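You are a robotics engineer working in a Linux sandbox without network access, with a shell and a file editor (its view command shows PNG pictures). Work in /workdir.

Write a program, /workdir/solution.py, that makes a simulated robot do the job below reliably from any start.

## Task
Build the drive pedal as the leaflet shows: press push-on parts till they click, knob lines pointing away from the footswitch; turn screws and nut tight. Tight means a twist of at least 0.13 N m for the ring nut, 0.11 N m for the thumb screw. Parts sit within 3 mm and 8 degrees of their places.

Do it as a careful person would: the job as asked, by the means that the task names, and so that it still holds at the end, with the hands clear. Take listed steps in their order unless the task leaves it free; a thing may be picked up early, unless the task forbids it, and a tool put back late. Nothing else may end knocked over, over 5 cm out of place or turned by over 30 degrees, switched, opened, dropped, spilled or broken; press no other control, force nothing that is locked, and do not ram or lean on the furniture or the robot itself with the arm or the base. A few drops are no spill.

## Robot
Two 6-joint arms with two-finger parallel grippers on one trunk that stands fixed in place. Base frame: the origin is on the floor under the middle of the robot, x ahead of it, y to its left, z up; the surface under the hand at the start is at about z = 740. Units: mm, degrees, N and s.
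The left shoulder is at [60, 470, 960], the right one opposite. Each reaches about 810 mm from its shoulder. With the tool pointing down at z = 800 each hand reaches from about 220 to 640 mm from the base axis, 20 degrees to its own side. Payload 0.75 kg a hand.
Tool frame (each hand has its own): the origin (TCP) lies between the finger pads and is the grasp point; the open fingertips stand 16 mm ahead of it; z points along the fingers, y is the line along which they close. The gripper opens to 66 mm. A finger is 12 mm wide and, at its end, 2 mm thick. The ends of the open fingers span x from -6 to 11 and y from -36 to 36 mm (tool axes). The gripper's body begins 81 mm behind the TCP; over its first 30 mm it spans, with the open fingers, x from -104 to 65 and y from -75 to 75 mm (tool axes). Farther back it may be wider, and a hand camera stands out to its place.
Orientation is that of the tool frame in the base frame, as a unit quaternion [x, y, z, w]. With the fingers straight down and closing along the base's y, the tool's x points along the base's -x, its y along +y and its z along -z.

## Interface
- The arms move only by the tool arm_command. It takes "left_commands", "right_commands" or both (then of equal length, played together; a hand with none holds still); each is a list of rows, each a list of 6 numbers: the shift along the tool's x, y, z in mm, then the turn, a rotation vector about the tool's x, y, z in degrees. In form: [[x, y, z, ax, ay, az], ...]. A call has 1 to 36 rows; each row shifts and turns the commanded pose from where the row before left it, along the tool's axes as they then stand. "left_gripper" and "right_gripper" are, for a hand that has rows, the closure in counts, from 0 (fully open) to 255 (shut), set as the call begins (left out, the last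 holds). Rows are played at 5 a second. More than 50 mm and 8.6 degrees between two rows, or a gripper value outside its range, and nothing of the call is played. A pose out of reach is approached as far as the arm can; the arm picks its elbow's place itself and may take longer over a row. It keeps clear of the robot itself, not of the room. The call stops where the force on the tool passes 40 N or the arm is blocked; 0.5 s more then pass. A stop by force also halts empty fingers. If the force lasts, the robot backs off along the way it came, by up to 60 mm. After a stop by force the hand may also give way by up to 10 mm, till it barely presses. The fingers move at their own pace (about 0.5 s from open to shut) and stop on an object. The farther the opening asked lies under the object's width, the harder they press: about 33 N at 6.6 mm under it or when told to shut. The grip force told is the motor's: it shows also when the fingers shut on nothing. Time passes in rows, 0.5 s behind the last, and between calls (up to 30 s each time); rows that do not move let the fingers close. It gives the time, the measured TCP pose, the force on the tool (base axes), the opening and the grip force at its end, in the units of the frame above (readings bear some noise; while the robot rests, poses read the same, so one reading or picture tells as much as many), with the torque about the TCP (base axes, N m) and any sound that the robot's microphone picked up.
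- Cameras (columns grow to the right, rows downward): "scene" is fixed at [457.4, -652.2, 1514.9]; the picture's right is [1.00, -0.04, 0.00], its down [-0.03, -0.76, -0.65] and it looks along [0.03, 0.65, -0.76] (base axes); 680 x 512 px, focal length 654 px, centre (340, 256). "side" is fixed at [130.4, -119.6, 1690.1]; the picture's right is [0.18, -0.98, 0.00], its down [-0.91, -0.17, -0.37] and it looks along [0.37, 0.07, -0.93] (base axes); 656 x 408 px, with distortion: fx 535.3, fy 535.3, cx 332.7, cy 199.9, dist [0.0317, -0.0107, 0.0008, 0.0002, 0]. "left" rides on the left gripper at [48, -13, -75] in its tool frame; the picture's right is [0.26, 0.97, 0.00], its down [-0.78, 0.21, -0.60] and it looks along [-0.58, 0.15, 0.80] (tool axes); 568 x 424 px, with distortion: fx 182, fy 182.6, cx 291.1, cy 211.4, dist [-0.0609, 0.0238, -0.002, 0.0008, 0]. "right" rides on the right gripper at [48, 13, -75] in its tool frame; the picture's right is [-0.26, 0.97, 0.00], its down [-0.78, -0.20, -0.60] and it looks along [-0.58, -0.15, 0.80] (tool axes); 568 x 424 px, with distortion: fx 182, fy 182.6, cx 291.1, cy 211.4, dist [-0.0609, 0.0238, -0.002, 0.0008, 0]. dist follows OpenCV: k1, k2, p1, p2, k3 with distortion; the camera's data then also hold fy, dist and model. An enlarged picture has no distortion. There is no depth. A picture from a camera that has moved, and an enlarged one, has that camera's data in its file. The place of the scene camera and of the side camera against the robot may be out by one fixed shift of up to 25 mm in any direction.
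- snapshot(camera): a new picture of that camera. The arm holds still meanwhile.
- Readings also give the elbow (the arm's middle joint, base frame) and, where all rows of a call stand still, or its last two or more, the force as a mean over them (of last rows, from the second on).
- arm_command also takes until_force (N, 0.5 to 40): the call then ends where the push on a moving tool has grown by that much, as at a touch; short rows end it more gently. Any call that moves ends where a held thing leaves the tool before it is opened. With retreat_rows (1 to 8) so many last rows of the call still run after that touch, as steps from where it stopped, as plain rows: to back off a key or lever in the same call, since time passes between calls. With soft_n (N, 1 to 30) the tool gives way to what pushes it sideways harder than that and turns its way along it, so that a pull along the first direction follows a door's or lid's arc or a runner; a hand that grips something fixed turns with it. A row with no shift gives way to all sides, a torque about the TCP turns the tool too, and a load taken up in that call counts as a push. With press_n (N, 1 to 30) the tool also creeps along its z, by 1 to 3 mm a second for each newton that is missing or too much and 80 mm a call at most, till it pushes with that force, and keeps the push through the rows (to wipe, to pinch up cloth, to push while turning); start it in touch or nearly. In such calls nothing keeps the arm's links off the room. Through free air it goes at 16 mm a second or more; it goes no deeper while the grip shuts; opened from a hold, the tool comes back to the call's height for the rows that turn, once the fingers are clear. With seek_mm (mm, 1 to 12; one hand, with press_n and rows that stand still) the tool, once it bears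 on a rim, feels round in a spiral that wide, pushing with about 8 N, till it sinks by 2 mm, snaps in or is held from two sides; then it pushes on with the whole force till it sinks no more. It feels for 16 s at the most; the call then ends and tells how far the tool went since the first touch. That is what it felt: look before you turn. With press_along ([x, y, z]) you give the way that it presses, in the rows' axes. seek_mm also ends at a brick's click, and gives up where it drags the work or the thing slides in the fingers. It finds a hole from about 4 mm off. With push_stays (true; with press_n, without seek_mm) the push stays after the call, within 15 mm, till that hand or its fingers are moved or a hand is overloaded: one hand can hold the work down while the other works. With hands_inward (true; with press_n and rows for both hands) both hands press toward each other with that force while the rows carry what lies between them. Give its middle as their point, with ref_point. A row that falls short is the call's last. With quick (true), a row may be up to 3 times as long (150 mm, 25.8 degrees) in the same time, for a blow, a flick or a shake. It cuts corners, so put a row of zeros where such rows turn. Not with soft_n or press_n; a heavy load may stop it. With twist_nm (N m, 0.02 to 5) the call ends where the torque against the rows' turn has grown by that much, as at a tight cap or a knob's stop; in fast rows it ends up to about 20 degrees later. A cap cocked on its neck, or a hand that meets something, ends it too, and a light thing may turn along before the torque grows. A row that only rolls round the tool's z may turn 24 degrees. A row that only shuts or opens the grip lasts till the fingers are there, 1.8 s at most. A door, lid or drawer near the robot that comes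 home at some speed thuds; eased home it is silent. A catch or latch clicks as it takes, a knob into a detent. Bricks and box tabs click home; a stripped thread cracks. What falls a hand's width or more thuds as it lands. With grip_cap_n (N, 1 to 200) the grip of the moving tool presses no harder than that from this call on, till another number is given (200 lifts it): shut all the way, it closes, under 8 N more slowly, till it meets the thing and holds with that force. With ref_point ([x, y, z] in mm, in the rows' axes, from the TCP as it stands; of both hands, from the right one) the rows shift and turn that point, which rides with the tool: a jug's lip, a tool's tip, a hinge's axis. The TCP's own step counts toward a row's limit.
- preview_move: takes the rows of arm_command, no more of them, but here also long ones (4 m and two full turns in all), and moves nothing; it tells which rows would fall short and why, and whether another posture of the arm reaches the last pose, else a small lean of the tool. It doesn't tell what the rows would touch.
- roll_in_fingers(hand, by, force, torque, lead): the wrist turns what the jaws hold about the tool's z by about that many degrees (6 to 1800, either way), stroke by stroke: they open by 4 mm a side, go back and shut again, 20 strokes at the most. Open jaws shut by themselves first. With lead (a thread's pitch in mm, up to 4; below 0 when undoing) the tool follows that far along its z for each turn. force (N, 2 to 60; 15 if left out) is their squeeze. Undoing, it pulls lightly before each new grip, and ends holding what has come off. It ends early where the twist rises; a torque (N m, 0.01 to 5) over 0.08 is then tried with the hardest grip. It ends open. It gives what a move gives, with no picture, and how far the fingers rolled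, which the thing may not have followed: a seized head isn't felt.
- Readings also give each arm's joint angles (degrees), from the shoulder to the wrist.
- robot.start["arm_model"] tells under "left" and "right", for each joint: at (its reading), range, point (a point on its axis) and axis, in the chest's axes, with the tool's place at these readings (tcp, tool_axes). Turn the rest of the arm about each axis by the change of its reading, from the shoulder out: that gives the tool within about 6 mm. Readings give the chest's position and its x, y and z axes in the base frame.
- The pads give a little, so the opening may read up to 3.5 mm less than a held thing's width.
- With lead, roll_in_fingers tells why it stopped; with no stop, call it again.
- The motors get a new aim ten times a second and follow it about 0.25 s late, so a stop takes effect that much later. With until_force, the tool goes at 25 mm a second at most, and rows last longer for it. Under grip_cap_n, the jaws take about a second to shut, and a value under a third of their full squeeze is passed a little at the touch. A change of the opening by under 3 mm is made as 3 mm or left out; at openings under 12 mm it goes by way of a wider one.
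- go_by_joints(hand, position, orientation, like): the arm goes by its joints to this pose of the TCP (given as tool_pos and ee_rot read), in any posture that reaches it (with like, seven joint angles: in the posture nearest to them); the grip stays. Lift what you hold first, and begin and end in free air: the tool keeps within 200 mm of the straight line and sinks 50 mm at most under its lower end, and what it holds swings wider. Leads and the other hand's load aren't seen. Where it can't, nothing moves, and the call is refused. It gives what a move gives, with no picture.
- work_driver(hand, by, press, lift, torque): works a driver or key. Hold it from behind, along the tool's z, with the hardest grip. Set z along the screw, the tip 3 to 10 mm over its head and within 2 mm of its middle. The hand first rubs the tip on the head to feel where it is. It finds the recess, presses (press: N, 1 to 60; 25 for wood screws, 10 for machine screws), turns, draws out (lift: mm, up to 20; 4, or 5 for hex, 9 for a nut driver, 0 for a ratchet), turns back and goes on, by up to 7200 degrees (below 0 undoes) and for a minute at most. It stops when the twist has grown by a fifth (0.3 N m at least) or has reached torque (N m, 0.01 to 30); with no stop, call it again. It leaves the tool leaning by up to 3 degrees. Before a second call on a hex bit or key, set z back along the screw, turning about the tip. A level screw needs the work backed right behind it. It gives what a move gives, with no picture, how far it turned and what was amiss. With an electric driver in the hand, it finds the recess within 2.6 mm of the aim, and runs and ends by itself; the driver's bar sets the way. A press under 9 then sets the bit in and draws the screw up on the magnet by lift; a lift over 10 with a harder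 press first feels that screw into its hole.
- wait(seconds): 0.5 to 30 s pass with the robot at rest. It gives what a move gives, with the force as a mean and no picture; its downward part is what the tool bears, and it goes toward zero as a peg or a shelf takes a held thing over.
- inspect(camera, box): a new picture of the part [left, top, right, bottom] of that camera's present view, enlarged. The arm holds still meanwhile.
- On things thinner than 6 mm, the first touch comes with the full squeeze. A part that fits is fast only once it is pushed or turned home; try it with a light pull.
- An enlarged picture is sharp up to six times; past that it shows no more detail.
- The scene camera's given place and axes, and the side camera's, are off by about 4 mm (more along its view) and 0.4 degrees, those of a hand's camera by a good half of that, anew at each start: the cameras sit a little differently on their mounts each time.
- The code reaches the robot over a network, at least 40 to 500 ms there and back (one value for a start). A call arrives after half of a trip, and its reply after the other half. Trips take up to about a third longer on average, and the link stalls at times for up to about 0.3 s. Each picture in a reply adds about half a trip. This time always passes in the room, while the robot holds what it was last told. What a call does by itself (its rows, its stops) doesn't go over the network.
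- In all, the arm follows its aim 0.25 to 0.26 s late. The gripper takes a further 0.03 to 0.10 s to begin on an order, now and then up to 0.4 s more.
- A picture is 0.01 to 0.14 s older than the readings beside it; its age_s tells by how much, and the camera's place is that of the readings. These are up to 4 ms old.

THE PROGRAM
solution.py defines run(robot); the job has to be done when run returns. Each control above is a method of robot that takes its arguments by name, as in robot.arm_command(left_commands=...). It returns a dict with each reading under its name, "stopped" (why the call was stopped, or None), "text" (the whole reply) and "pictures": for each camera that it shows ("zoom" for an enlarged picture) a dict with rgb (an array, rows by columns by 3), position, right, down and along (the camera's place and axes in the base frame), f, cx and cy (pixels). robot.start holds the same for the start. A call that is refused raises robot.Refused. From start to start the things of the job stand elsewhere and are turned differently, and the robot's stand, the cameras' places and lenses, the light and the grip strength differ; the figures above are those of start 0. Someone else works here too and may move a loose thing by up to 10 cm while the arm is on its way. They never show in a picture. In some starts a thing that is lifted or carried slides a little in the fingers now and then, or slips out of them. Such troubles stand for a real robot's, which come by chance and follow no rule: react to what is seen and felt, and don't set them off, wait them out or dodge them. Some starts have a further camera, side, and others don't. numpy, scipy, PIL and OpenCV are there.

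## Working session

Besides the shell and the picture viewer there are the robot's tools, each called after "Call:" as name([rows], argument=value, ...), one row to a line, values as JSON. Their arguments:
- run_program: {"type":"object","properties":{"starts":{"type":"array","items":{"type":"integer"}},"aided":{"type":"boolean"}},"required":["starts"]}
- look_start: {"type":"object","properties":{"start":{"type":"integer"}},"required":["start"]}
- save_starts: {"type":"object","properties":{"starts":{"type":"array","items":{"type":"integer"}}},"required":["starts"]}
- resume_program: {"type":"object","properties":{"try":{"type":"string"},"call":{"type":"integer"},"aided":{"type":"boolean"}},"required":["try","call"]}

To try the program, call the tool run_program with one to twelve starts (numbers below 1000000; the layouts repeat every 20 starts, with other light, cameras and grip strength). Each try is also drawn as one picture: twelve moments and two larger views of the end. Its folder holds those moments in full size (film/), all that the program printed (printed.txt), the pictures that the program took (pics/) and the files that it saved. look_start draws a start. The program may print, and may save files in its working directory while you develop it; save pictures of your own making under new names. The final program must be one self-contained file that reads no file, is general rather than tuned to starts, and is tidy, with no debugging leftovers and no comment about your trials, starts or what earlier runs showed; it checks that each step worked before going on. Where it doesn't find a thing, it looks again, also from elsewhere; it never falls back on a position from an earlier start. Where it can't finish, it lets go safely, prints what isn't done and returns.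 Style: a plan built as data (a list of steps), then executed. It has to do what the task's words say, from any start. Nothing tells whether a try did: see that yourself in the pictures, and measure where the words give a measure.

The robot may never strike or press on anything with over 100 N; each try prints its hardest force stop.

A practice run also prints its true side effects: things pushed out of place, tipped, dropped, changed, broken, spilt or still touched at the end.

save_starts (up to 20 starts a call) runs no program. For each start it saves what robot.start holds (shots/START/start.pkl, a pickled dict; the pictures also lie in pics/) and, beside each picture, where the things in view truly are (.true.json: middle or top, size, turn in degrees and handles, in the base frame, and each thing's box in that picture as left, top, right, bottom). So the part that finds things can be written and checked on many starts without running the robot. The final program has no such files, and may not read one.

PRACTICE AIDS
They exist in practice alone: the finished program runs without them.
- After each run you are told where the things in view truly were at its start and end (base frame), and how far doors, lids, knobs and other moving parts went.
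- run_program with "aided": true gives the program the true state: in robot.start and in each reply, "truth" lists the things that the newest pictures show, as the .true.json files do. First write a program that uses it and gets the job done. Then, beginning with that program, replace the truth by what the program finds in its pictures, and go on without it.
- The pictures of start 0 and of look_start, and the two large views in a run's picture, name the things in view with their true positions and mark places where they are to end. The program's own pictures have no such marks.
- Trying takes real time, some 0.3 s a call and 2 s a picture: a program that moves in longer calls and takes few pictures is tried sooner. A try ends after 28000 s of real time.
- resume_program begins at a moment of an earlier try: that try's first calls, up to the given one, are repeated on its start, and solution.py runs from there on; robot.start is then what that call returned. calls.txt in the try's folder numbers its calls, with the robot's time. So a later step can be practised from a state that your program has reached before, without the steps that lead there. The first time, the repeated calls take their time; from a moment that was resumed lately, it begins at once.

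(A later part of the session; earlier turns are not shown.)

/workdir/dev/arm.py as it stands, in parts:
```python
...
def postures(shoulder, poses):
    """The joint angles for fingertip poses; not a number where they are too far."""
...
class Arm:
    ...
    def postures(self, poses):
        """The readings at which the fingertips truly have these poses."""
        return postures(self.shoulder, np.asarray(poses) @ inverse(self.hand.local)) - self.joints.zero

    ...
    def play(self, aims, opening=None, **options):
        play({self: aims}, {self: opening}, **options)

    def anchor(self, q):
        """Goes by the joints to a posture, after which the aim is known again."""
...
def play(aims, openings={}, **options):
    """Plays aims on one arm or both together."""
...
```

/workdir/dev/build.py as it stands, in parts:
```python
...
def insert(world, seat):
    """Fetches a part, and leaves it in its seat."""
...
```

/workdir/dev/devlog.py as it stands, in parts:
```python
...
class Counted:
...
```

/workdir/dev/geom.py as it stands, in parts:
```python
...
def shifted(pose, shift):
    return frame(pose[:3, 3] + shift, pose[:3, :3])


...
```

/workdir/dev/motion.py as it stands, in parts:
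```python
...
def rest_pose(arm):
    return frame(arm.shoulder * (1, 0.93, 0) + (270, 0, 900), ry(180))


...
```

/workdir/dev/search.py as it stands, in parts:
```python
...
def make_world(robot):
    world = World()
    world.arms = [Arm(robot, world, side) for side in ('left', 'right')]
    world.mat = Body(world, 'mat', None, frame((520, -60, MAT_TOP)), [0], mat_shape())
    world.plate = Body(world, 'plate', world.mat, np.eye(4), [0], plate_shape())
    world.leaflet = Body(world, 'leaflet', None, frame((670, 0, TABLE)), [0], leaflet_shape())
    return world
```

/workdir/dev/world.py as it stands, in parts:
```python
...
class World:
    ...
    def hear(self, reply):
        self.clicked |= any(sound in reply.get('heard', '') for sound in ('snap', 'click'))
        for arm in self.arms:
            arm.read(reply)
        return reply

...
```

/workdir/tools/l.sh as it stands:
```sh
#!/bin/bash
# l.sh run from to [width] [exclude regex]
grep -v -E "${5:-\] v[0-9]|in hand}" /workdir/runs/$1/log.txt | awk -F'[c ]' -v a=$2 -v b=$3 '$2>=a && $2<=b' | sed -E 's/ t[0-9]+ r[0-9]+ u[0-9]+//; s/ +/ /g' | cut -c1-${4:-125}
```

```bash
cd /workdir && cat dev/grasp.py dev/mat.py dev/models.py
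```

```text
from search import *  # DEV


# ---------------------------------------------------------------- choosing grips

HOVER = 22.0
Grip = collections.namedtuple('Grip', 'pose width cost')
Move = collections.namedtuple('Move', 'cost arm grip start end first_play last_play')
NO_MOVE = Move(np.inf, *[None] * 6)


def grips(centre, closing, width, pitches, depths, asides=(0,), cost=0.0):
    """Grips that close along an axis of the part, as the hand's pose in the part's frame."""
    base = {'x': rz(90), 'y': np.eye(3), 'z': rx(90)}[closing]
    return [Grip(frame(centre + (base @ ry(180 - pitch)) @ (aside, 0, depth), base @ ry(180 - pitch) @ rz(flip)), width,
                 cost + 0.25 * (max(depths) - depth) + 0.15 * abs(aside))
            for pitch in pitches for flip in (0, 180) for depth in depths for aside in asides]


def round_grips(height, width, low, high, depths=(0, 1, 2, 3.3)):
    """Grips across a round part, and along it, which serve to move it out of a tight place."""
    return (grips(height * EZ, 'y', width, range(0, 181, 10), depths, (0, -2, 2))
            + grips((low + high) / 2 * EZ, 'z', high - low, (0,), (1.5, 3), (0, -3, 3), 1.5))


def all_round(options, step, centre=(0, 0, 0)):
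    """These grips from all sides of an upright axis."""
    return [grip._replace(pose=frame(centre, rz(way)) @ grip.pose) for way in range(0, 360, step) for grip in options]


AROUND = range(-180, 180, 10)
GRIPS = {
    'battery': (grips((0, 1, 11), 'x', 26, range(-60, 61, 10), (1, 2.5, 4))
                + grips((0, 0, 8.5), 'y', 48, AROUND, (0, 3), cost=2) + grips((0, 0, 8.5), 'x', 26, AROUND, (0,), cost=2)),
    'board': (grips((-8, 0, 1), 'y', 50, range(-50, 51, 10), (2, 4), (0, -12, 12))
              + all_round(grips(16 * EZ, 'y', 18, range(0, 51, 10), (5,), cost=2), 30, (-49, 0, 0))),
    'shell': grips((0, 0, 22), 'y', 58, range(-50, 51, 10), (6, 10)),
    'transistor': round_grips(6, 9, -4.6, 11.9),
    'lamp': round_grips(8, 8, -4.6, 23),
    'yellow capacitor': round_grips(7, 10, -4.6, 15),
    'blue capacitor': round_grips(7, 10, -4.6, 15),
    'screw': round_grips(7, 16, -8, 12),
    'washer': grips(1.5 * EZ, 'y', 22, range(0, 51, 10), (0.5, 1.5, 2.5)),
    'nut': round_grips(4.5, 19, 0, 8),
    'cap': round_grips(5, 22, 0, 11),
    'knob': round_grips(10, 18, 0, 17, (0, 2, 4, 6))}
TURNING_GRIPS = {'screw': grips(9.5 * EZ, 'y', 16, (10, 15, 20, 25, 30), (1.5,), (3,)),
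                 'nut': grips(4.5 * EZ, 'y', 19, (0, 10), (1.5,))}
KEYED_GRIPS = {'knob': all_round(grips(10 * EZ, 'y', 18, (0, 10, 20), (0, 3)), 15)}


def twins(kind, pose):
    """The poses that are the same as this one for a round part; the first has its y level."""
    if not kind.round:
        return pose[None]
    level = heading(pose[2, :2]) if abs(pose[2, 2]) < 0.98 else 0
    return np.array([pose @ frame(rotation=rz(level + spin)) for spin in range(0, 360, 15)])


def strain(arm, hands):
    """How awkward these hand poses are for the arm; infinite if they, or the hover over them, are out of reach."""
    q, over = arm.postures(hands), arm.postures(hands + np.outer(np.r_[HOVER * EZ, 0], (0, 0, 0, 1)))
    lean, margin = np.arccos(-hands[..., 2, 2].clip(-1, 1)) / DEG, np.minimum(leeway(q), leeway(over) + 2)
    cost = (lean / 35) ** 2 + 8 * hands[..., 2, 1] ** 2 + np.maximum(14 - margin, 0) / 5 + np.maximum(50 - q[..., 2], 0) / 25
    return np.where((margin > 1) & (lean < 63) & (np.abs(q - over).max(-1) < 25), cost, np.inf)


def tightness(arm, part, pose, grip):
    """The cost of the lack of room for the fingers and of a free view, and the play to leave the fingers on each side."""
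    def room(play, rise):
        return hand_clearance(arm, shifted(pose @ grip.pose, rise * EZ), min(grip.width + 2 * play, FULL_OPENING), [part], False, 2.0)

    closed = room(0, 0)
    for play in (3.5, 2.5, 1.7) if closed > 0.3 else ():
        least = min(closed, *[room(play, rise) for rise in (0, 4, 10, 20)])
        if least > min(closed - 0.01, 1.0) or play < 2 and least > -0.2:
            hidden = hidden_share(arm, shifted(pose @ grip.pose, 4 * EZ), apply(pose, grip.pose[:3, 3]) + 6 * EZ, 5, [part])
            return 1.5 * max(1.2 - least, 0) + 0.5 * (3.5 - play) + 3 * hidden, play
    return np.inf, 0


class Station:
    """What it costs an arm to have each grip on a part at one of some poses. The fingers' room is worked out as needed."""

    def __init__(self, arm, part, poses, extras=0.0, options=None):
        self.arm, self.part, self.plays = arm, part, {}
        self.options = options or GRIPS[part.name]
        self.poses = np.vstack([[pose] if options else twins(part.kind, pose) for pose in poses])
        hands = self.poses[None] @ np.array([grip.pose for grip in self.options])[:, None]
        widths = np.array([grip.width for grip in self.options])[:, None]
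        tips = hands[..., 2, 3] - 5 * np.abs(hands[..., 2, 0]) - (widths / 2 + 1.3) * np.abs(hands[..., 2, 1])
        floors = np.where(self.poses[:, 2, 3] + (self.poses[:, 2, :3] @ skin_of(part.shape, 6).T).min(1) > MAT_TOP - 2, MAT_TOP, TABLE)
        usable = (hands[..., 2, 2] < -0.45) & (np.abs(hands[..., 2, 1]) < 0.6) & (tips > floors - 0.3)
        self.costs = np.full(usable.shape, np.inf)
        self.costs[usable] = strain(arm, hands[usable])
        self.costs += np.repeat(np.broadcast_to(extras, len(poses)), len(self.poses) // len(poses))

    def checked(self, g):
        """Whether the room for the cheapest use of this grip had been counted in; now it is."""
        k = self.costs[g].argmin()
        if (g, k) in self.plays:
            return True
        extra, self.plays[g, k] = tightness(self.arm, self.part, self.poses[k], self.options[g])
        self.costs[g, k] += extra
        return False


def plan_move(start, end, limit=np.inf):
    """The cheapest grip with which the part can be taken at one station and left at the other."""
    own = np.array([grip.cost for grip in start.options])
    for _ in range(900):
        totals = own + start.costs.min(1) + end.costs.min(1)
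        g = totals.argmin()
        if not totals[g] < limit:
            break
        if start.checked(g) and end.checked(g):
            i, k = start.costs[g].argmin(), end.costs[g].argmin()
            return Move(totals[g], start.arm, start.options[g], start.poses[i], end.poses[k], start.plays[g, i], end.plays[g, k])
    return NO_MOVE


def cheapest(moves):
    return min([NO_MOVE, *moves], key=lambda move: move.cost)


def resting_at(kind, point):
    """The poses in which a part may be left lying at that place."""
    lying = resting((90,), 30) if kind.round and kind.name != 'washer' else []
    standing = [] if kind.wires else [np.eye(3)] if kind.round else headings(30)
    return [frame(point - (rest[2] @ kind.skin.T).min() * EZ - rest @ kind.shape.middle, rest) for rest in standing + lying]


def rests_freely(part, pose):
    """Whether the part would touch nothing there, and be borne by the table or by the mat alone."""
    world, skin = part.world, apply(pose, skin_of(part.shape, 3))
    beyond = np.abs(apply(inverse(world.mat.pose), skin)[:, :2]) - world.mat.shape.high[:2]
    borne = skin[:, 2].min() < MAT_TOP - 2 or beyond.max() < 0
    return borne and clearance(world, skin + 3.5 * EZ, [part], 3) > 2.8


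def free_rests(part, points, count):
    """Poses for a part to be left in, with their costs, at the roomiest of the points, which have costs of their own."""
    world, rests, chosen = part.world, [], []
    others = [body for body in (world.mat, world.plate, *world.parts) if body.known and body is not part]
    skin = np.vstack([apply(body.pose, skin_of(body.shape, 6)) for body in others])
    costs = []
    for point, cost in points:
        gaps = np.linalg.norm((skin - point)[:, :2], axis=1) - 0.3 * (skin[:, 2] - point[2] - 12).clip(0)
        room = gaps[skin[:, 2] > point[2] + 2].min() - part.shape.reach
        costs.append(cost + max(30 - room, 0) / 6 if room > 3 - 0.7 * part.shape.reach else np.inf)
    for k in np.argsort(costs)[:min(np.isfinite(costs).sum(), 60)]:
        if len(chosen) < count and all(norm(points[k][0] - other) > 45 for other in chosen):
            free = [(pose, costs[k]) for pose in resting_at(part.kind, points[k][0]) if rests_freely(part, pose)]
            rests, chosen = rests + free, chosen + [points[k][0]] * bool(free)
    return rests


def mat_points(world, reach):
    """Places on the mat for a part of that size, in the mat's frame."""
    edge = world.mat.shape.high[:2] - max(0.5 * reach, 15)
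    return grid(np.linspace(-edge[0], edge[0], 17), np.linspace(-edge[1], edge[1], 41), [0])


def stopovers(part):
    """Poses in which a part can be left and taken anew: behind the mat, on it, and in front of it between the arms."""
    world = part.world
    behind = [(point, norm(point - (560, -280, TABLE)) / 150) for point in grid(range(540, 630, 20), range(-410, 160, 20), [TABLE])]
    on = [(point, abs(point[1]) / 100 + max(point[0] - 330, 0) / 100) for point in apply(world.mat.pose, mat_points(world, part.shape.reach))]
    ahead = [(point, abs(point[1]) / 100 + 1) for point in grid(range(230, 300, 10), range(-120, 121, 20), [TABLE])]
    return [rest for points in (behind, on, ahead) for rest in free_rests(part, points, 1)]


def route(part, seat, content):
    """The next move that takes a part towards its seat, and whether it gets there."""
    arms, options = part.world.arms, KEYED_GRIPS.get(part.name)
    ends = [Station(arm, part, [seat], 0, options) for arm in arms]

    def onward(pose, limit):
        return cheapest(plan_move(Station(end.arm, part, [pose], 0, options), end, limit) for end in ends)

    direct = onward(part.pose, np.inf)
    say('direct', part.name, direct.cost)  # DEV
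    if direct.cost < content:
        return direct, True
    poses, extras = [], []
    for pose, cost in stopovers(part):
        hopeless = 20 + angle_between(pose[:3, 2], EZ) / 20 + norm(pose[:3, 3] - seat[:3, 3]) / 100
        poses.append(pose), extras.append(cost + min(onward(pose, min([*extras, 12]) + 3 - cost).cost, hopeless))
    first = cheapest(plan_move(Station(arm, part, [part.pose]), Station(arm, part, poses, extras)) for arm in arms if poses)
    say('by stopover', first.cost)  # DEV
    if not np.isfinite(min(direct.cost, first.cost)):
        raise Trouble(f'the {part.name} cannot be gripped where it lies')
    return (direct, True) if direct.cost < first.cost + 1 else (first, False)


# ---------------------------------------------------------------- taking and leaving

def look_at(arm, part):
    return arm.look(part.middle, part.shape.reach + 12)


def carried(part, before):
    """The motion that has taken the part from that pose to its present one, without a round part's spin."""
    if not part.kind.round:
        return part.pose @ inverse(before)
    turning = aligning(before[:3, 2], part.pose[:3, 2])
    return frame(part.middle - turning @ apply(before, part.shape.middle), turning)


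def reach_for(arm, goal, opening):
    """Lowers the open hand to a grip from right over it."""
    arm.go(shifted(goal, min(arm.pose[2, 3] - goal[2, 3], HOVER) * EZ), 7, within=1.3)
    arm.go(goal, 7, within=0.9)
    say('at grip', difference(arm.pose, goal))  # DEV
    if norm(arm.pose[:3, 3] - goal[:3, 3]) > 3:
        let_go(arm, opening)
        raise Trouble('the fingers met something')


def take(part, move):
    """Picks a part up, and sees how it sits in the fingers."""
    arm, grip, before = move.arm, move.grip, part.pose
    opening = grip.width + 2 * move.first_play
    say('take', part.name, arm.side, 'cost', move.cost, 'z', grip.pose[:3, 2], (move.start @ grip.pose)[:3, 2], grip.pose[:3, 3], part.middle)  # DEV
    make_room(arm)
    travel(arm, shifted(move.start @ grip.pose, HOVER * EZ), opening)
    part.loosen([0.3, 0.6])
    if observe(arm.world, look_at(arm, part), part) is False or angle_between(before[:3, 2], part.pose[:3, 2]) > 15:
        raise Trouble(f'the {part.name} is not where it was')
    start = carried(part, before) @ move.start
    reach_for(arm, start @ grip.pose, opening)
    local = inverse(arm.pose) @ start
    gap = arm.grip(0)
    say('gap', gap, grip.width)  # DEV
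    if not grip.width - 4 < gap < grip.width + 2:
        let_go(arm, opening)
        raise Trouble(f'the fingers did not get the {part.name}')
    square = aligning(local[:3, :3] @ grip.pose[:3, 1], EY)
    inner = apply(local, grip.pose[:3, 3])
    part.attach(arm.hand, frame(inner * (1, 0, 1), square) @ shifted(local, -inner), [0.7, 0.15, 0.5, 0.7, 3, 0.7])
    arm.held, arm.move, part.seat = part, move._replace(start=start), None
    arm.go(shifted(arm.pose, HOVER * EZ), 7)
    check_hold(arm)


def check_hold(arm):
    """Measures the held part again, unless something hides it."""
    part, world = arm.held, arm.world
    view, before = look_at(arm, part), part.local
    for doubt in ([0.2, 0.05, 0.2, 0.2, 0.7, 0.2], [2.5, 0.5, 2, 2, 12, 2]):
        part.loosen(doubt)
        if register(world, view, part).get(part, 1) >= MATCH and arm.gap > arm.move.grip.width - 4:
            read_line(view, part)
            say('in hand', difference(part.local, before))  # DEV
            return
    raise Trouble(f'the {part.name} has slipped')


def holding_at(arm, pose, rise=0.0):
    """The hand's pose that has the held part so far over that pose."""
    return shifted(pose, rise * EZ) @ inverse(arm.held.local)


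def let_go(arm, opening):
    """Opens the fingers and lifts the hand."""
    part, arm.held = arm.held, None
    if part:
        part.lay(part.pose, (1.5, 4))
    arm.grip(opening)
    arm.go(shifted(arm.pose, HOVER * EZ), 6)


def set_down(move):
    arm = move.arm
    travel(arm, holding_at(arm, move.end, HOVER))
    check_hold(arm)
    arm.go(holding_at(arm, move.end, -0.3), 6)
    say('set down', difference(arm.held.pose, move.end))  # DEV
    let_go(arm, move.grip.width + 2 * move.last_play)


def pin_down(part):
    """Makes sure of where a loose part is, and searches for it if it has gone; gives the part."""
    world = part.world
    for _ in range(3):
        if part.known and locate(world, part):
            return part
        search(world, part.kind)
        part = parts_of(world, part.name)[-1]
    raise Trouble(f'the {part.name} cannot be made out')


def fetch(part, seat):
    """Takes a part in a grip that suits its seat, setting it down on the way if that needs another grip."""
    for content in (7, 10, 14, 30):
        part = pin_down(part)
        move, final = route(part, seat, content)
        take(part, move)
        if final:
            return part, move
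        set_down(move)
    raise Trouble(f'the {part.name} cannot be turned the right way')
from grasp import *  # DEV
import devlog  # DEV


# ---------------------------------------------------------------- bringing the work mat within reach, and back

PULLING_GRIPS = {'right': grips((-70, -39.5, 3), 'x', 20, range(-25, 26, 5), (0.7,))
                 + grips((-108.5, 0, 2.6), 'y', 30, range(-15, 16, 5), (0.7,), cost=2)}
PUSHING_GRIPS = {'left': grips((-45, 178, 4), 'x', 8, range(-35, 36, 5), (1,)) + grips((-45, 186, 4), 'y', 34, range(-35, 36, 5), (1,)),
                 'right': grips((15, -226, 8), 'x', 26, range(-25, 26, 5), (1,)) + grips((85, -245, 7), 'x', 26, range(-25, 26, 5), (1,))}


def near_place(world):
    """Where the right hand reaches all of the pedal, on the line along which the mat follows its handle without turning."""
    places = [world.home @ frame(length * along(-143)) for length in range(0, 300, 5)]
    return min(places, key=lambda place: abs(norm(place[:2, 3] - SHOULDERS['right'][:2]) - 435))


def in_the_way(world, part):
    """Whether a part is not wholly on the mat, and lies where the mat is to pass."""
    mat, skin = world.mat, apply(part.pose, skin_of(part.shape, 3))
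    half, here, there = mat.shape.high[:2], mat.pose[:2, 3], near_place(world)[:2, 3]
    if skin[:, 2].min() > MAT_TOP - 2.5 and (np.abs(apply(inverse(mat.pose), part.middle)[:2]) < half - 5).all():
        return False
    passed = np.abs(skin[:, :2] - np.linspace(here, there, 20)[:, None]) < half + np.linspace(0, 35, 20)[:, None, None]
    return bool(passed[1:].all(2).any())


def park(part):
    """Puts a part on the mat, if possible upright, where it will be easy to take later. False if no grip serves."""
    world, moves = part.world, []
    places = mat_points(world, part.shape.reach)
    later = (np.linalg.norm(apply(near_place(world), places) - SHOULDERS['right'], axis=1) - 560).clip(0) / 30
    for arm in world.arms:
        points = apply(world.mat.pose, places)
        now = (np.linalg.norm((points - arm.shoulder)[:, :2], axis=1) - 540).clip(0) / 25
        rests = free_rests(part, list(zip(points, now + later)), 2)
        extras = [cost + angle_between(pose[:3, 2], EZ) / 20 + abs(heading(pose[:3, 0])) / 90 * (not part.kind.round) for pose, cost in rests]
        if rests:
            moves.append(plan_move(Station(arm, part, [part.pose]), Station(arm, part, [pose for pose, _ in rests], extras)))
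    move = cheapest(moves)
    if move is not NO_MOVE:
        take(part, move)
        set_down(move)
    return move is not NO_MOVE


def clear_the_way(world):
    left = []
    for _ in range(16):
        for kind in missing(world, KINDS.values()):
            search(world, kind)
        blocking = [part for part in world.parts if part.known and part not in left and in_the_way(world, part)]
        if not blocking:
            return
        part = pin_down(blocking[0])
        if in_the_way(world, part) and not park(part):
            left.append(part)
    raise Trouble('the way of the mat is not clear')


def drag(ends):
    """Draws what the hands grip over the table. Each force is raised till it slides, and then follows its hand's lag."""
    starts = {arm: arm.pose for arm in ends}
    states = {arm: (3.0 / len(ends), arm.pose[:3, 3], arm.pose[:3, 3]) for arm in ends}
    whole = np.mean([(end - starts[arm])[:3, 3] * (1, 1, 0) for arm, end in ends.items()], axis=0)
    for _ in range(40):
        lacks, aims = {arm: (end - arm.pose)[:3, 3] * (1, 1, 0) for arm, end in ends.items()}, {}
        most = max(lack @ unit(whole) for lack in lacks.values())
        if most < 3:
            return
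        for arm, end in ends.items():
            (force, goal, last), here, ahead = states[arm], arm.pose[:3, 3], lacks[arm] @ unit(whole)
            way, moved = unit(lacks[arm] + 12 * unit(whole)), norm((here - last)[:2])
            say('drag', arm.side, lacks[arm], here[2] - end[2, 3], force, devlog.force(arm))  # DEV
            waiting = most - ahead > 8 or ahead < 2
            force = max(force + np.clip(0.4 * (goal - here) @ way, -2, 2) + min(0.3 + 0.2 * ahead, 1.5) * (moved < 1.5 and not waiting), 0)
            if force > 20:
                raise Trouble('the mat does not slide')
            step = max(min(0.7 * most, 4 * moved + 0.5, 36) - (most - ahead), 0)
            states[arm] = force, here + step * way, here
            rotation = between(end, starts[arm], np.clip(2 * (ahead - step) / norm(whole), 0, 1))[:3, :3]
            before, after = arm.postures([frame((*(here + reach * way)[:2], end[2, 3]), rotation) for reach in (step - 1, step)])
            # Outwards, the allowance for the joints' friction would press the mat onto the table.
            aim = arm.aim_for(after, np.sign(after - before).astype(int) * (whole @ (arm.shoulder - here) > 0), force * way)
            aims[arm] = [arm.aim + (aim - arm.aim) * share for share in eased(np.clip(most, 10, 36), 10)] + [aim]
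        play(aims)
    raise Trouble('the mat does not slide')


def tow(world, goal, handles):
    """Grips blocks on the mat and slides it to the goal by them."""
    mat, moves = world.mat, []
    for arm in world.arms:
        retire(arm)
        if arm.side in handles:
            moves.append(plan_move(*[Station(arm, mat, [pose], options=handles[arm.side]) for pose in (mat.pose, goal)]))
    if any(move is NO_MOVE for move in moves):
        raise Trouble('the mat cannot be gripped')
    gripped = {}
    try:
        for move in moves:
            arm, opening = move.arm, move.grip.width + 2 * move.first_play
            travel(arm, shifted(mat.pose @ move.grip.pose, HOVER * EZ), opening)
            register(world, arm.look(apply(mat.pose, move.grip.pose[:3, 3]), 45))
            reach_for(arm, mat.pose @ move.grip.pose, opening)
            gripped[arm] = arm.pose, opening
            if abs(arm.grip(0) - move.grip.width + 1) > 3:
                raise Trouble('the fingers did not get the mat')
        mat.misses = 9
        drag({arm: goal @ inverse(mat.pose) @ arm.pose for arm in gripped})
    finally:
        for arm, (start, _) in gripped.items():
            mat.local = shifted(mat.local, (arm.pose - start)[:3, 3] * (1, 1, 0) / len(gripped))
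            arm.relax()
        for arm, (_, opening) in gripped.items():
            let_go(arm, opening)
    measure_mat(world)
    say('mat', difference(mat.pose, goal))  # DEV


def bring_mat_near(world):
    if norm(difference(world.mat.pose, near_place(world))[:2]) > 30:
        clear_the_way(world)
        tow(world, near_place(world), PULLING_GRIPS)


def put_mat_back(world):
    for limit in (8, 15, 30):
        error = difference(world.mat.pose, world.home)
        if norm(error[:2]) + 2 * abs(error[5]) < limit:
            return
        tow(world, world.home, PUSHING_GRIPS)
from shape import *  # DEV


# ---------------------------------------------------------------- the kit and the hands

TABLE, MAT_TOP = 740.0, 749.0
RACK_HOLES = [(85, -70 - 38 * i, 12.1) for i in range(6)]
SCREW_HOLES = [(15, -203, 14), (15, -249, 14)]
PEGS = [(15, -90, 8), (15, -145, 8)]
POTS = [(26, 0), (47, -14.5), (47, 14.5)]


def mat_shape():
    s = Shape(3.0).block(-115, 115, -280, 280, -9, -0.4, 10)
    for sign in (-1, 1):
        s.block(sign * 106 - 5, sign * 106 + 5, -15, 15, 0, 4.5, 1, foot=False)
        s.block(sign * 45 - 4, sign * 45 + 4, 169, 203, 0, 8, 0.5, foot=False)
        for side in (-1, 1):
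            s.block(sign * 70 - 10, sign * 70 + 10, side * 37 - 5, side * 37 + 5, 0, 5.6, 1, foot=False)
    s.block(72, 98, -275, -55, 0, 12, 2).block(2, 28, -264, -188, 0, 13.9, 2)
    for hole in RACK_HOLES:
        s.circle(*hole, 2.6)
    for hole in SCREW_HOLES:
        s.circle(*hole, 2.85)
    for x, y, z in PEGS:
        s.core(x, y, 8, 0, z).core(x, y, 5.5, 0, z + 4)
    return s


def plate_shape():
    s = Shape().block(-100, 100, -31, 31, 0, 6.8, 5, foot=False)
    for x in (-90, 90):
        s.circle(x, 0, 6.85, 2.8)
    for x, y in [(-37, -19), (-37, 19), (2, -9), (2, 9), (68, -19), (68, 19), (72, 0)]:
        s.rod(x, y, 3.45, 7.2, 13, 0.5)
    for x, y in [(-37, 19), (72, 0)]:
        s.rod(x, y, 1.75, 13, 21, 0.7, foot=False)
    for x in (-77.3, -48.7):
        s.block(x - 0.75, x + 0.75, -16, 16, 7.1, 11.5)
    return s.block(-74, -52, -26.5, -25.05, 7.1, 20).block(-74, -52, 25.05, 26.5, 7.1, 12.8)


def board_shape():
    s = Shape().block(-61, 61, -25, 25, 0, 2, 2, foot=False)
    for x in (-26, -1):
        for y in (-18, 0, 18):
            s.rod(x, y, 5.52, 2.3, 6.9).circle(x, y, 7.1, 2.5)
    s.circle(57, 0, 2, 2.13).circle(-52, 19, 2, 2.13)
    s.rod(-49, 0, 9, 2.4, 25, 0.6).rod(-49, 0, 5.9, 25.1, 37.5, 0.5).rod(-49, 0, 4.4, 37.5, 48.8, 0.9, foot=False)
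    for x, y in POTS:
        s.rod(x, y, 6.9, 2.4, 15.8, 0.5).rod(x, y, 2.96, 15.8, 40.8, 0.95, foot=False)
    return s


def shell_shape():
    s = Shape().block(-80.8, 80.8, -29, 29, 0, 33.8, 4)
    for sign in (-1, 1):
        s.block(sign * 90 - 9, sign * 90 + 9, -15, 15, 0, 2.5, 2, foot=False).circle(sign * 90, 0, 2.6, 3.25)
    s.circle(-34, 0, 33.9, 6.37).circle(-11, 0, 33.9, 4.2)
    for x, y in POTS:
        s.circle(x + 15, y, 33.9, 3.6)
    return s


def battery_shape():
    s = Shape(1.2).block(-13, 13, -22, 24, 0, 17, 1)
    for x in (-13, 13):
        s.line((x, -10, 0), (x, -10, 17))
        for y in (-22, 24):
            s.line((x, y, 1), (x, y, 16))
    for z in (0, 17):
        s.line((-13, -10, z), (13, -10, z))
    return s.box(-10, 10, -24, -22, 5, 12)


def transistor_shape():
    return Shape(0.7).rod(0, 0, 5.05, 0, 0.8).rod(0, 0, 4.52, 0.8, 11.9, 1, foot=False).core(0, 0, 2.2, -4.6, 0)


def capacitor_shape():
    return Shape(0.7).rod(0, 0, 5.08, 1, 15, 1).circle(0, 0, 0, 4.1).core(0, 0, 4.1, 0, 1).core(0, 0, 2.2, -4.6, 0)


def lamp_shape():
    return Shape(0.7).rod(0, 0, 4.05, 0.1, 13.8, 0.45).rod(0, 0, 3.4, 13.8, 23, 1.5, foot=False).core(0, 0, 2.2, -4.6, 0)


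def screw_shape():
    return Shape(0.7).rod(0, 0, 7.92, 0, 11.9, 0.6).core(0, 0, 2.5, -6.4, 0).core(0, 0, 1.5, -7.9, 0)


def washer_shape():
    return Shape(1.0).rod(0, 0, 11, 0.2, 2.7).circle(0, 0, 3, 6.4)


def nut_shape():
    return Shape(1.0).rod(0, 0, 9.5, 0, 8).circle(0, 0, 8, 6.25)


def knob_shape():
    return Shape(0.9).rod(0, 0, 8.9, 0.1, 17, 0.95)


def cap_shape():
    return Shape(1.0).rod(0, 0, 10.95, 0, 9.3).core(0, 0, 5, 9.3, 11)


def finger_section(depth):
    """The x and y bounds of a finger, so far behind its tip; y counts from the tip's inner edge."""
    return -4.9 - 0.37 * depth, 5 + 0.197 * depth, -0.12 + 0.102 * depth, 1.4 + 0.448 * depth


def finger_corners(depth, side):
    x0, x1, y0, y1 = finger_section(depth)
    return np.array([(x, side * y, -depth) for x, y in ((x0, y0), (x1, y0), (x1, y1), (x0, y1))])


def finger_shape(side):
    tip, knee = finger_corners(0, side), finger_corners(53, side)
    s = Shape(0.7).hull(np.vstack([tip, knee])).line(tip[0], tip[1]).line(tip[2], tip[3])
    for k in range(4):
        s.line(tip[k], finger_corners(38, side)[k])
    return s.hull(np.vstack([knee, grid((-30, 25), (5.6 * side, 32 * side), (-62, -97))]))


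def palm_shape():
    s = Shape().box(-45, 40, -75, 75, -130, -96).box(-108, -45, -36, 36, -150, -96).box(40, 62, -45, 45, -130, -96)
    return s.box(-60, 50, -50, 50, -215, -130)


def room_shape():
    """The table, the robot's own trunk, and the table's far corners, where other things lie."""
    s = Shape().box(130, 950, -660, 540, TABLE - 40, TABLE).box(-100, 197, -700, 700, TABLE, 848)
    return s.box(490, 950, 295, 540, TABLE, 815).box(490, 950, -660, -485, TABLE, 815)


def leaflet_shape():
    s, up = Shape(5.0), unit((149, 0, 258))
    for rise in (0, 96, 184, 270, 299):
        s.line(rise * up - 208 * EY, rise * up + 208 * EY)
    for y in (-212, -101.5, 0, 101.5, 212):
        s.line(8 * up + y * EY, 270 * up + y * EY)
    return s.hull([corner + y * EY for corner in (0 * up, 299 * up, 180 * EX) for y in (-212, 212)])
```

```bash
cd /workdir && cat dev/search.py dev/devlog.py; grep -n "^def \|^class " dev/geom.py dev/shape.py dev/vis.py dev/find.py
```

```text
from find import *  # DEV
import devlog  # DEV


# ---------------------------------------------------------------- looking for the parts

TABLE_GRID = [np.array([x, y, MAT_TOP]) for k, y in enumerate(range(-400, 201, 120))
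              for x in (330, 450, 570, 690)[::(-1) ** k]]
RINGS = [radius * along(angle) for radius, step in ((0, 360), (95, 60), (190, 30)) for angle in range(0, 360, step)]


class Part(Body):
    """One of the kit's things. Once it is in its seat, it rides on what bears that; it is fast when it is home."""

    def __init__(self, world, kind, pose):
        super().__init__(world, kind.name, None, pose, [0], kind.shape)
        self.kind, self.footing = kind, 0.0
        world.parts.append(self)
        self.lay(pose)

    @property
    def big(self):
        return self.shape.reach > 40

    def lay(self, pose, doubt=(3.5, 7)):
        mat = self.world.mat
        aboard = (np.abs(apply(inverse(mat.pose) @ pose, self.shape.middle)[:2]) < mat.shape.high[:2]).all()
        self.put(mat if aboard else None, pose, doubt)
        self.known, self.misses, self.seat, self.fast = True, 0, None, False


def parts_of(world, name):
    return [part for part in world.parts if part.known and part.name == name]


def missing(world, kinds):
    return [kind for kind in kinds if len(parts_of(world, kind.name)) < kind.count]


def arms_for(world, point):
    """The arms on whose side the point lies."""
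    return [arm for arm in world.arms if point[1] * np.sign(arm.shoulder[1]) > -130]


def register(world, view, *others):
    """Fits the view to the big things in it, and counts against those that it does not show where they should be."""
    held = [arm.held for arm in world.arms]
    bodies = [world.mat, world.plate] + [part for part in world.parts if part.known and part.big and part not in held + [*others]]
    world.last = ''  # DEV
    devlog.keep(world, view, others) if others else None  # DEV
    shares = world.fit(view, bodies + [*others])
    for body in bodies:
        if body in shares and (shares[body] >= MATCH or shares[body] < 0.28):
            body.misses = 0 if shares[body] >= MATCH else body.misses + 1
    note(world, view, world.last)  # DEV
    return shares


def glance(world, point, distance, radius, arms=None, **wishes):
    view = behold(arms or arms_for(world, point), point, distance, radius, **wishes)
    register(world, view)
    return view


def lock_on(world, view, bodies, poses, doubt):
    """Tries poses for the first of the bodies, and keeps the one from which most edges match."""
    best = (0, None)
    for pose in poses:
        bodies[0].put(None, pose, doubt)
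        sighted = world.sighted(view, bodies)
        if sighted:
            matched, (_, _, step, _) = world.trial(view, sighted)
            merit = np.dot(matched - 0.2, [entry[3] for entry in sighted.values()])
            if merit > best[0]:
                best = merit, shifted(pose, step[:3] * (1, 1, 0))
    bodies[0].put(None, poses[0] if best[1] is None else best[1], doubt)
    shares = world.fit(view, bodies)
    return bodies[0] in shares and sorted(shares.values())[-2:][0] >= MATCH


def find_mat(world):
    """Finds the work mat by the base plate on it, or by the shell once that covers the plate."""
    fitted = [part for part in world.parts if part.seat and part.big]
    kind, expected = KINDS['shell' if any(part.name == 'shell' for part in fitted) else 'plate'], world.mat.pose
    for ring, arm in zip(RINGS, itertools.cycle(world.arms[::-1])):
        point = expected[:3, 3] + ring
        view = behold([arm], point, 310, 250, way=(0.4, -0.3 * np.sign(arm.shoulder[1]), -1))
        poses = [frame((*pose[:2, 3], MAT_TOP), rz(wrap(heading(pose[:3, 0]), 180)))
                 for pose in guesses(view, kind, point + (12 if kind.name == 'shell' else 5) * EZ, 130, 5)]
        world.plate.attach(world.mat, np.eye(4), [0.7, 0.7, 0.05, 0.05, 0.05, 0.4])
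        found = lock_on(world, view, [world.mat, world.plate, *fitted], [expected, *poses], [12, 12, 0.1, 0.02, 0.02, 2.5])
        note(world, view, 'mat ' + world.last)  # DEV
        if found:
            world.mat.misses = world.plate.misses = 0
            return
    raise Trouble('the work mat is not to be seen')


def measure_mat(world):
    """Finds the mat, and looks at it with both hands."""
    for part in world.parts:
        if not part.seat:
            part.loosen([1.5, 0.5])
    find_mat(world)
    for arm in world.arms[::-1]:
        side = np.sign(arm.shoulder[1])
        for y, distance, radius, way in ((20, 310, 260, (0.1, -0.5 * side, -1)), (80, 240, 190, (0.6, 0.1 * side, -1))):
            glance(world, apply(world.mat.pose, (0, side * y, 0)), distance, radius, [arm], way=way)


def find_leaflet(world):
    """Finds the leaflet's stand, so that the hands keep off it."""
    for y in (-170, -260, -80):
        view = behold(world.arms[1:], np.array([700, y, 780.0]), 260, 200, way=(1, 0.5, -1))
        register(world, view)
        poses = [frame((685, y, TABLE + 1)) for y in range(-120, 121, 20)]
        found = lock_on(world, view, [world.leaflet], poses, [10, 10, 0.5, 0.1, 0.5, 2])
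        note(world, view, 'leaflet ' + world.last)  # DEV
        if found:
            return
    raise Trouble('the leaflet is not to be seen')


def find_big(world, kind, centre):
    """Finds the shell, the circuit board or the battery in wide views."""
    for ring in RINGS[:7] + [1.3 * ring for ring in RINGS[7:]]:
        point = np.array([*(centre + 1.2 * ring)[:2].clip((280, -420), (650, 260)), MAT_TOP + 5])
        view = glance(world, point, 270, 110 + 0.6 * kind.shape.reach)
        found = Scene(world, view).recognise([kind], point, 60)
        if found and found[0] > 0.3:
            part = Part(world, kind, found[2])
            part.lay(found[2], (4, 4))
            if locate(world, part):
                return part
    raise Trouble(f'the {kind.name} is not to be seen')


def scan(world, view):
    """Enters the new parts that a view shows clearly; gives the other strange places, with merit and likely kind."""
    scene, leads, tried = Scene(world, view), [], []
    scale = view.scale(view.on_level((view.width / 2, view.height / 2), MAT_TOP))
    spots = scene.spots(scale)
    while spots:
        tried.append(spots.pop(0))
        merit, kind, pose = scene.recognise(SMALL, tried[-1], 11) or (0, None, None)
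        place = apply(pose, kind.shape.middle) if kind else tried[-1]
        if any(norm((place - part.middle)[:2]) < 0.6 * part.shape.reach + 1 for part in world.parts if part.known and not part.big):
            continue
        if kind and merit > (0.21 if scale > 5 and missing(world, [kind]) else 0.55):
            scene.explain(Part(world, kind, pose))
            world.fit(view, world.parts[-1:])
            spots = [spot for spot in scene.spots(scale) if all(norm(spot - other) > 6 for other in tried)]
            note(world, view, f'new {kind.name} {merit:.2f} {place.round()}')  # DEV
        else:
            leads.append((merit - 0.1 * (place[2] > MAT_TOP + 12), kind, place))
    return leads


def follow_leads(world, leads, kinds, least, most):
    """Looks closely at the most promising of the strange places, while parts of these kinds are missing."""
    for _ in range(most):
        lacking = missing(world, kinds)
        leads[:] = [lead for lead in leads if all(norm(lead[2] - part.middle) > 9 for part in world.parts if part.known)]
        leads.sort(key=lambda lead: lead[0] if lead[1] in lacking else 0.2 * min(lead[0], 0.3))
        if not lacking or not leads or (leads[-1][0] if leads[-1][1] in lacking else 0) < least:
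            return
        place = leads.pop()[2]
        leads[:] = [lead for lead in leads if norm(lead[2] - place) > 15]
        with contextlib.suppress(Trouble):
            scan(world, glance(world, place, 130, 32))


def survey(world, kinds, points, thorough=False):
    """Looks over these places, and then over the whole table from other sides, till all of the kinds are found."""
    for way, shift in ((-EZ, 0), ((0.5, 0.3, -1), (-50, 60, 0)), ((-0.3, -0.4, -1), (30, -50, 0))):
        leads = []
        for point in points:
            if not thorough and not missing(world, kinds):
                return
            with contextlib.suppress(Trouble):
                leads += scan(world, glance(world, point, 200, 85, way=way))
            follow_leads(world, leads, kinds, 0.2, 0 if thorough else 2)
        follow_leads(world, leads, kinds, -1, 14)
        points, thorough = [point + shift for point in TABLE_GRID], False
    if missing(world, kinds):
        raise Trouble(f'a {missing(world, kinds)[0].name} is not to be seen')


def search(world, kind):
    """Finds a missing part, beginning where one of its kind was last."""
    centre = [world.mat.middle, *[part.middle for part in world.parts if part.kind is kind and not part.known]][-1]
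    if kind.shape.reach > 25:
        find_big(world, kind, centre)
    else:
        points = [np.array([*(centre + ring)[:2], MAT_TOP]) for ring in RINGS]
        survey(world, [kind], [point for point in points if 240 < point[0] < 740 and -500 < point[1] < 300])


def read_line(view, part):
    """Turns a knob's pose so that its x runs along the line on its top, if the view shows that."""
    if part.name == 'knob' and angle_between(part.pose[:3, 2], view.eye - part.middle) < 65:
        line = knob_line(view, part.pose)
        say('line', line)  # DEV
        part.local = part.local @ frame(rotation=rz(line or 0))


def observe(world, view, part):
    """Fits a part in a close view, and settles which end is its foot. False if it is not there, None if it is hidden."""
    kind, share = part.kind, register(world, view, part).get(part)
    if share is None or share < MATCH:
        return None if share is None else False
    if kind.marked and not part.seat:
        veils = world.veils(view, part)
        for sign, pose in ((1, part.pose), (-1, flipped(part.shape, part.pose))):
            racked = pose[2, 2] > 0.8 and any(norm(apply(world.mat.pose, seat) - pose[:3, 3]) < 6 for seat in kind.seats)
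            part.footing += sign * (foot_marks(view, veils, kind, pose) + 3 * racked)
        if part.footing < 0:
            part.local, part.footing = flipped(part.shape, part.local), -part.footing
            part.loosen([0.5, 2])
            world.fit(view, [part])
    read_line(view, part)
    return True


def locate(world, part, arms=None):
    """Measures a loose part from two sides or more. False, and the part is forgotten, if it is not there."""
    kind, ways, good, misses = part.kind, [], 0, 0
    distance, radius = (190, 1.05 * part.shape.reach) if part.big else (125, part.shape.reach + 14)
    part.loosen([1, 3] if kind.round else [1, 1])
    for attempt in range(6):
        unsure = kind.marked and part.footing < 1 and not part.seat
        if good >= 2 and not unsure:
            return True
        way = -EZ + part.pose[:3, 2] * (1, 1, 0) * (-1) ** attempt * (unsure and attempt > 0)
        view = behold(arms or arms_for(world, part.middle), part.middle, distance, radius, way=way, unlike=ways[-2:], but=[part])
        ways.append(part.middle - view.eye)
        if observe(world, view, part):
            good += 1
            continue
        part.known = False
        found = Scene(world, view).recognise([kind], part.middle, 14)
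        if found and found[0] > 0.15:
            part.lay(found[2])
            part.footing = 0.0
            good = int(bool(observe(world, view, part)))
        else:
            misses += 1
            part.known = misses < 2
            if not part.known:
                return False
    part.known = good >= 2
    return part.known


def get_bearings(world):
    """Calibrates the hands and their cameras on the things themselves, and finds all the parts."""
    for arm in world.arms:
        arm.anchor(arm.postures(rest_pose(arm)))
        arm.grip(30)
        world.fit(arm.look(apply(arm.pose, (0, 0, -14)), 24), arm.fingers)
        arm.grip(FULL_OPENING)
    measure_mat(world)
    world.home = world.mat.pose
    for name, x, y in (('shell', 0, 100), ('board', 0, 186), ('battery', -100, 235)):
        if missing(world, [KINDS[name]]):
            find_big(world, KINDS[name], apply(world.mat.pose, (x, y, 0)))
    find_leaflet(world)
    survey(world, SMALL, TABLE_GRID, thorough=True)


def make_world(robot):
    world = World()
    world.arms = [Arm(robot, world, side) for side in ('left', 'right')]
    world.mat = Body(world, 'mat', None, frame((520, -60, MAT_TOP)), [0], mat_shape())
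    world.plate = Body(world, 'plate', world.mat, np.eye(4), [0], plate_shape())
    world.leaflet = Body(world, 'leaflet', None, frame((670, 0, TABLE)), [0], leaflet_shape())
    return world
"""Development only: annotated pictures, a log file, and saved states for resume_program."""
import os, pickle, sys, time, cv2, numpy as np
np.set_printoptions(suppress=True, precision=2, linewidth=200, legacy='1.25')
STATE = dict(calls=0, n=0, clock=0.0, t0=time.time())
def say(*a):
    with open('log.txt', 'a') as f:
        print(f"[c{STATE['calls']} t{STATE['clock']:.0f} r{time.time()-STATE['t0']:.0f} u{time.process_time():.0f}]", *[f'{x:.2f}' if isinstance(x, float) else x for x in a], file=f)
def note(world, view, text=''):
    im = np.ascontiguousarray(view.rgb[..., ::-1])
    for b in world.solids():
        if len(b.shape.points):
            for u in view.project(view.outline(b.shape, b.pose, world.veils(view, b), 1500)[0]):
                cv2.circle(im, (int(round(u[0])), int(round(u[1]))), 0, (0, 255, 255), -1)
    STATE['n'] += 1
    cv2.putText(im, f"{STATE['n']} {text}"[:70], (4, 16), 0, .45, (0, 255, 255), 1)
    cv2.imwrite(f"v{STATE['n']:04d}.jpg", im, [1, 88])
    say(f"v{STATE['n']}", view.camera.name[0], text)
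class Counted:
    def __init__(self, robot): self.robot = robot; self.start = robot.start; self.Refused = robot.Refused
    def __getattr__(self, name):
        f = getattr(self.robot, name)
        def call(**kw):
            STATE['calls'] += 1
            if time.time() - STATE['t0'] > STATE.get('limit', 1e9): raise SystemExit('dev time limit')
            r = f(**kw)
            STATE['clock'] = r.get('clock', STATE['clock'])
            if r.get('truth'): STATE['truth'] = r['truth']
            if r.get('stopped') or r.get('heard'): say('  !', name, r.get('stopped'), r.get('heard'))
            new = {k for k in r if 'times' not in k and 'allow a turn' not in k and 'mean force' not in k} - STATE.setdefault('keys', set())
            if new and STATE['keys']: say('  new keys', {k: str(r[k])[:80] for k in new})
            STATE['keys'] |= new; STATE['reply'] = r
            if 'right_wrist_force' in r: STATE['moved'] = r
            return r
        return call
def _registry(ns):
    reg = {'kind:' + k: v for k, v in ns['KINDS'].items()}
    reg.update({'shape:' + k: v.shape for k, v in ns['KINDS'].items()})
    return reg
def save(world, name, ns):
    reg = {id(v): k for k, v in _registry(ns).items()}; reg[id(world.arms[0].robot)] = 'robot'
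    with open(f'{name}.state', 'wb') as f:
        p = pickle.Pickler(f); p.persistent_id = lambda o: reg.get(id(o)); p.dump((world, dict(calls=STATE['calls'], clock=STATE['clock'])))
    say('SAVED', name, 'call', STATE['calls'])
def load(path, robot, ns):
    reg = _registry(ns); reg['robot'] = robot
    with open(path, 'rb') as f:
        p = pickle.Unpickler(f); p.persistent_load = reg.__getitem__; world, st = p.load()
    STATE.update(st, t0=time.time()); world.clicked = False
    _shapes(world, ns)
    return world
def force(arm):
    """The force reading, and the one that the model expects."""
    import arm as A
    p, ax, T = A.chain(arm.shoulder, arm.q)
    J = A.jacobian(p, ax, (T @ A.inverse(A.TIP))[:3, 3]); J[:3] /= A.DEG
    wr = np.linalg.solve(J.T, A.STIFFNESS * (arm.aim - arm.aim_for(arm.q)))
    r = STATE['moved']
    return f"F {np.round(r[arm.side + '_wrist_force']).astype(int)} model {np.round(-wr[:3]).astype(int)}"

def keep(world, view, others):
    """Saves the world and a view just before a fit, to be replayed offline by again()."""
    if STATE.get('offline'): return
    import find
    reg = {id(v): k for k, v in _registry(vars(find)).items()}; reg[id(world.arms[0].robot)] = 'robot'
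    reg.update({id(a.lens['rgb']): 'lens' for a in world.arms}); reg[id(view.rgb)] = 'rgb'; reg[id(view.cache)] = 'cache'
    for b in world.bodies:
        if b.shape is not None and id(b.shape) not in reg: reg[id(b.shape)] = 'none'
    with open(f"k{STATE['n'] + 1:04d}.pkl", 'wb') as f:
        pickle.dump(cv2.imencode('.png', view.rgb)[1], f)
        p = pickle.Pickler(f); p.persistent_id = lambda o: reg.get(id(o)); p.dump((world, view, others))
def again(path, ns):
    STATE['offline'] = True
    with open(path, 'rb') as f:
        reg = _registry(ns); reg.update(robot=None, lens=np.zeros((424, 568, 3), np.uint8), rgb=cv2.imdecode(pickle.load(f), 1), cache={}, none=None)
        p = pickle.Unpickler(f); p.persistent_load = reg.__getitem__; world, view, others = p.load()
    _shapes(world, ns)
    pose = view.pose; view = ns['View'](dict(rgb=view.rgb, f=view.focal[0], fy=view.focal[1], cx=view.centre[0] + .5, cy=view.centre[1] + .5), view.camera); view.pose = pose
    return world, view, others
_SHAPES = {}
def _shapes(world, ns):
    def get(name, *a): return _SHAPES.get((name, a)) or _SHAPES.setdefault((name, a), ns[name + '_shape'](*a))
    world.mat.shape, world.plate.shape, world.leaflet.shape, world.room.shape = get('mat'), get('plate'), get('leaflet'), get('room')
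    for a in world.arms:
        a.hand.shape = get('palm')
        for f, k in zip(a.fingers, (-1, 1)): f.shape = get('finger', k)
def trouble():
    STATE['troubles'] = STATE.get('troubles', 0) + 1
    if STATE['troubles'] >= STATE.get('patience', 99): raise SystemExit('dev: too many troubles')
dev/geom.py:19:def turn(vector):
dev/geom.py:23:def turn_vector(rotation):
dev/geom.py:27:def rx(angle):
dev/geom.py:32:def ry(angle):
dev/geom.py:37:def rz(angle):
dev/geom.py:42:def frame(position=(0, 0, 0), rotation=None):
dev/geom.py:50:def inverse(pose):
dev/geom.py:54:def apply(pose, points):
dev/geom.py:58:def shifted(pose, shift):
dev/geom.py:62:def nudged(pose, step, pivot=None):
dev/geom.py:68:def difference(pose, other):
dev/geom.py:72:def norm(vector):
dev/geom.py:76:def unit(vector):
dev/geom.py:80:def wrap(angle, period=360):
dev/geom.py:84:def heading(vector):
dev/geom.py:88:def along(angle):
dev/geom.py:92:def angle_between(a, b):
dev/geom.py:96:def aligning(a, b):
dev/geom.py:104:def sphere(count):
dev/geom.py:110:def grid(*axes):
dev/shape.py:9:class Shape:
dev/vis.py:6:def camera_pose(picture):
dev/vis.py:11:class View:
dev/vis.py:134:def match(offsets, places, strengths, sigma):
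dev/vis.py:143:class Outlines:
dev/vis.py:160:def rough_step(view, outlines, cover):
dev/vis.py:183:def fit_outlines(view, items, cover, search=True):
dev/find.py:6:def resting(tilts, step=15):
dev/find.py:11:def headings(step, *tilts):
dev/find.py:28:class Kind:
dev/find.py:58:def colour_share(view, kind, pixels):
dev/find.py:64:def has_colour(view, kind, points):
dev/find.py:72:def guesses(view, kind, point, radius, count=3):
dev/find.py:96:def level_at(world, x, y):
dev/find.py:102:def ground_at(world, view, pixel, height):
dev/find.py:110:class Scene:
dev/find.py:196:def flipped(shape, pose):
dev/find.py:203:def foot_marks(view, veils, kind, pose):
dev/find.py:227:def knob_line(view, pose):
```

```bash
cd /workdir && cat > solution.py <<'EOF'
import sys, os; sys.path.insert(0,'/workdir/dev')
import build as M, devlog
from build import *
def run(robot):
    devlog.STATE.update(limit=400, patience=3)
    w=make_world(devlog.Counted(robot)); arm=w.arms[1]
    arm.anchor(arm.postures(shifted(rest_pose(arm),(100,0,80))))
    base=arm.aim.copy()
    for j in range(6):
        for v in (4,-4):
            aims=[arm.aim+np.eye(6)[j]*v*k for k in range(1,5)]
            t=devlog.STATE['clock']
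            arm.play(aims); q1=arm.q.copy(); t1=devlog.STATE['clock']
            w.hear(w.arms[0].robot.wait(seconds=1.5))
            say('joint',j,v,'residual',(arm.q-q1).round(3).tolist(),'dt',t1-t)
EOF
tools/l.sh 039_start23 1 60 200 | tail -32
```

```text
(no output)
```

Call:
run_program(starts=[0])

```text
start 0: the program ran to its end; ended at 48 s after 25 calls; force stops 0; side effects: none; picture: runs/040_start0/film.png
truly, at the start (base frame, mm): block battery middle [395.0, 115.0, 753.0], turned -48.0 degrees; circuit board middle [530.0, 126.0, 781.0], turned -90.0 degrees; pedal shell middle [530.0, 40.0, 766.0], turned -90.0 degrees; nylon washer middle [545.0, -150.0, 758.0], turned -90.0 degrees; transistor middle [543.0, -234.0, 753.0], turned -134.0 degrees; transistor middle [674.0, -281.0, 745.0], turned -11.0 degrees; transistor middle [559.0, -126.0, 753.0], turned 75.0 degrees; blue capacitor middle [533.0, -165.0, 754.0], turned -156.0 degrees; yellow capacitor middle [615.0, -282.0, 766.0], turned -90.0 degrees; red lamp middle [585.0, -308.0, 753.0], turned 54.0 degrees; ring nut middle [545.0, -205.0, 761.0], turned -90.0 degrees; footswitch cap middle [402.0, -141.0, 751.0], turned 76.0 degrees; pointer knob middle [509.0, -202.0, 757.0], turned -177.0 degrees; pointer knob middle [424.0, -260.0, 757.0], turned 173.0 degrees; pointer knob middle [465.0, -331.0, 757.0], turned -53.0 degrees; thumb screw middle [587.0, -228.0, 757.0], turned 124.0 degrees
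truly, at the end (base frame, mm): block battery middle [395.0, 115.0, 753.0], turned -48.0 degrees; circuit board middle [530.0, 126.0, 781.0], turned -90.0 degrees; pedal shell middle [530.0, 40.0, 766.0], turned -90.0 degrees; nylon washer middle [545.0, -150.0, 758.0], turned -90.0 degrees; transistor middle [543.0, -234.0, 753.0], turned -134.0 degrees; transistor middle [674.0, -281.0, 745.0], turned -11.0 degrees; transistor middle [559.0, -126.0, 753.0], turned 75.0 degrees; blue capacitor middle [533.0, -165.0, 754.0], turned -156.0 degrees; yellow capacitor middle [615.0, -282.0, 766.0], turned -90.0 degrees; red lamp middle [585.0, -308.0, 753.0], turned 54.0 degrees; ring nut middle [545.0, -205.0, 761.0], turned -90.0 degrees; footswitch cap middle [402.0, -141.0, 751.0], turned 76.0 degrees; pointer knob middle [509.0, -202.0, 757.0], turned -177.0 degrees; pointer knob middle [424.0, -260.0, 757.0], turned 173.0 degrees; pointer knob middle [465.0, -331.0, 757.0], turned -53.0 degrees; thumb screw middle [587.0, -228.0, 757.0], turned 124.0 degrees
```

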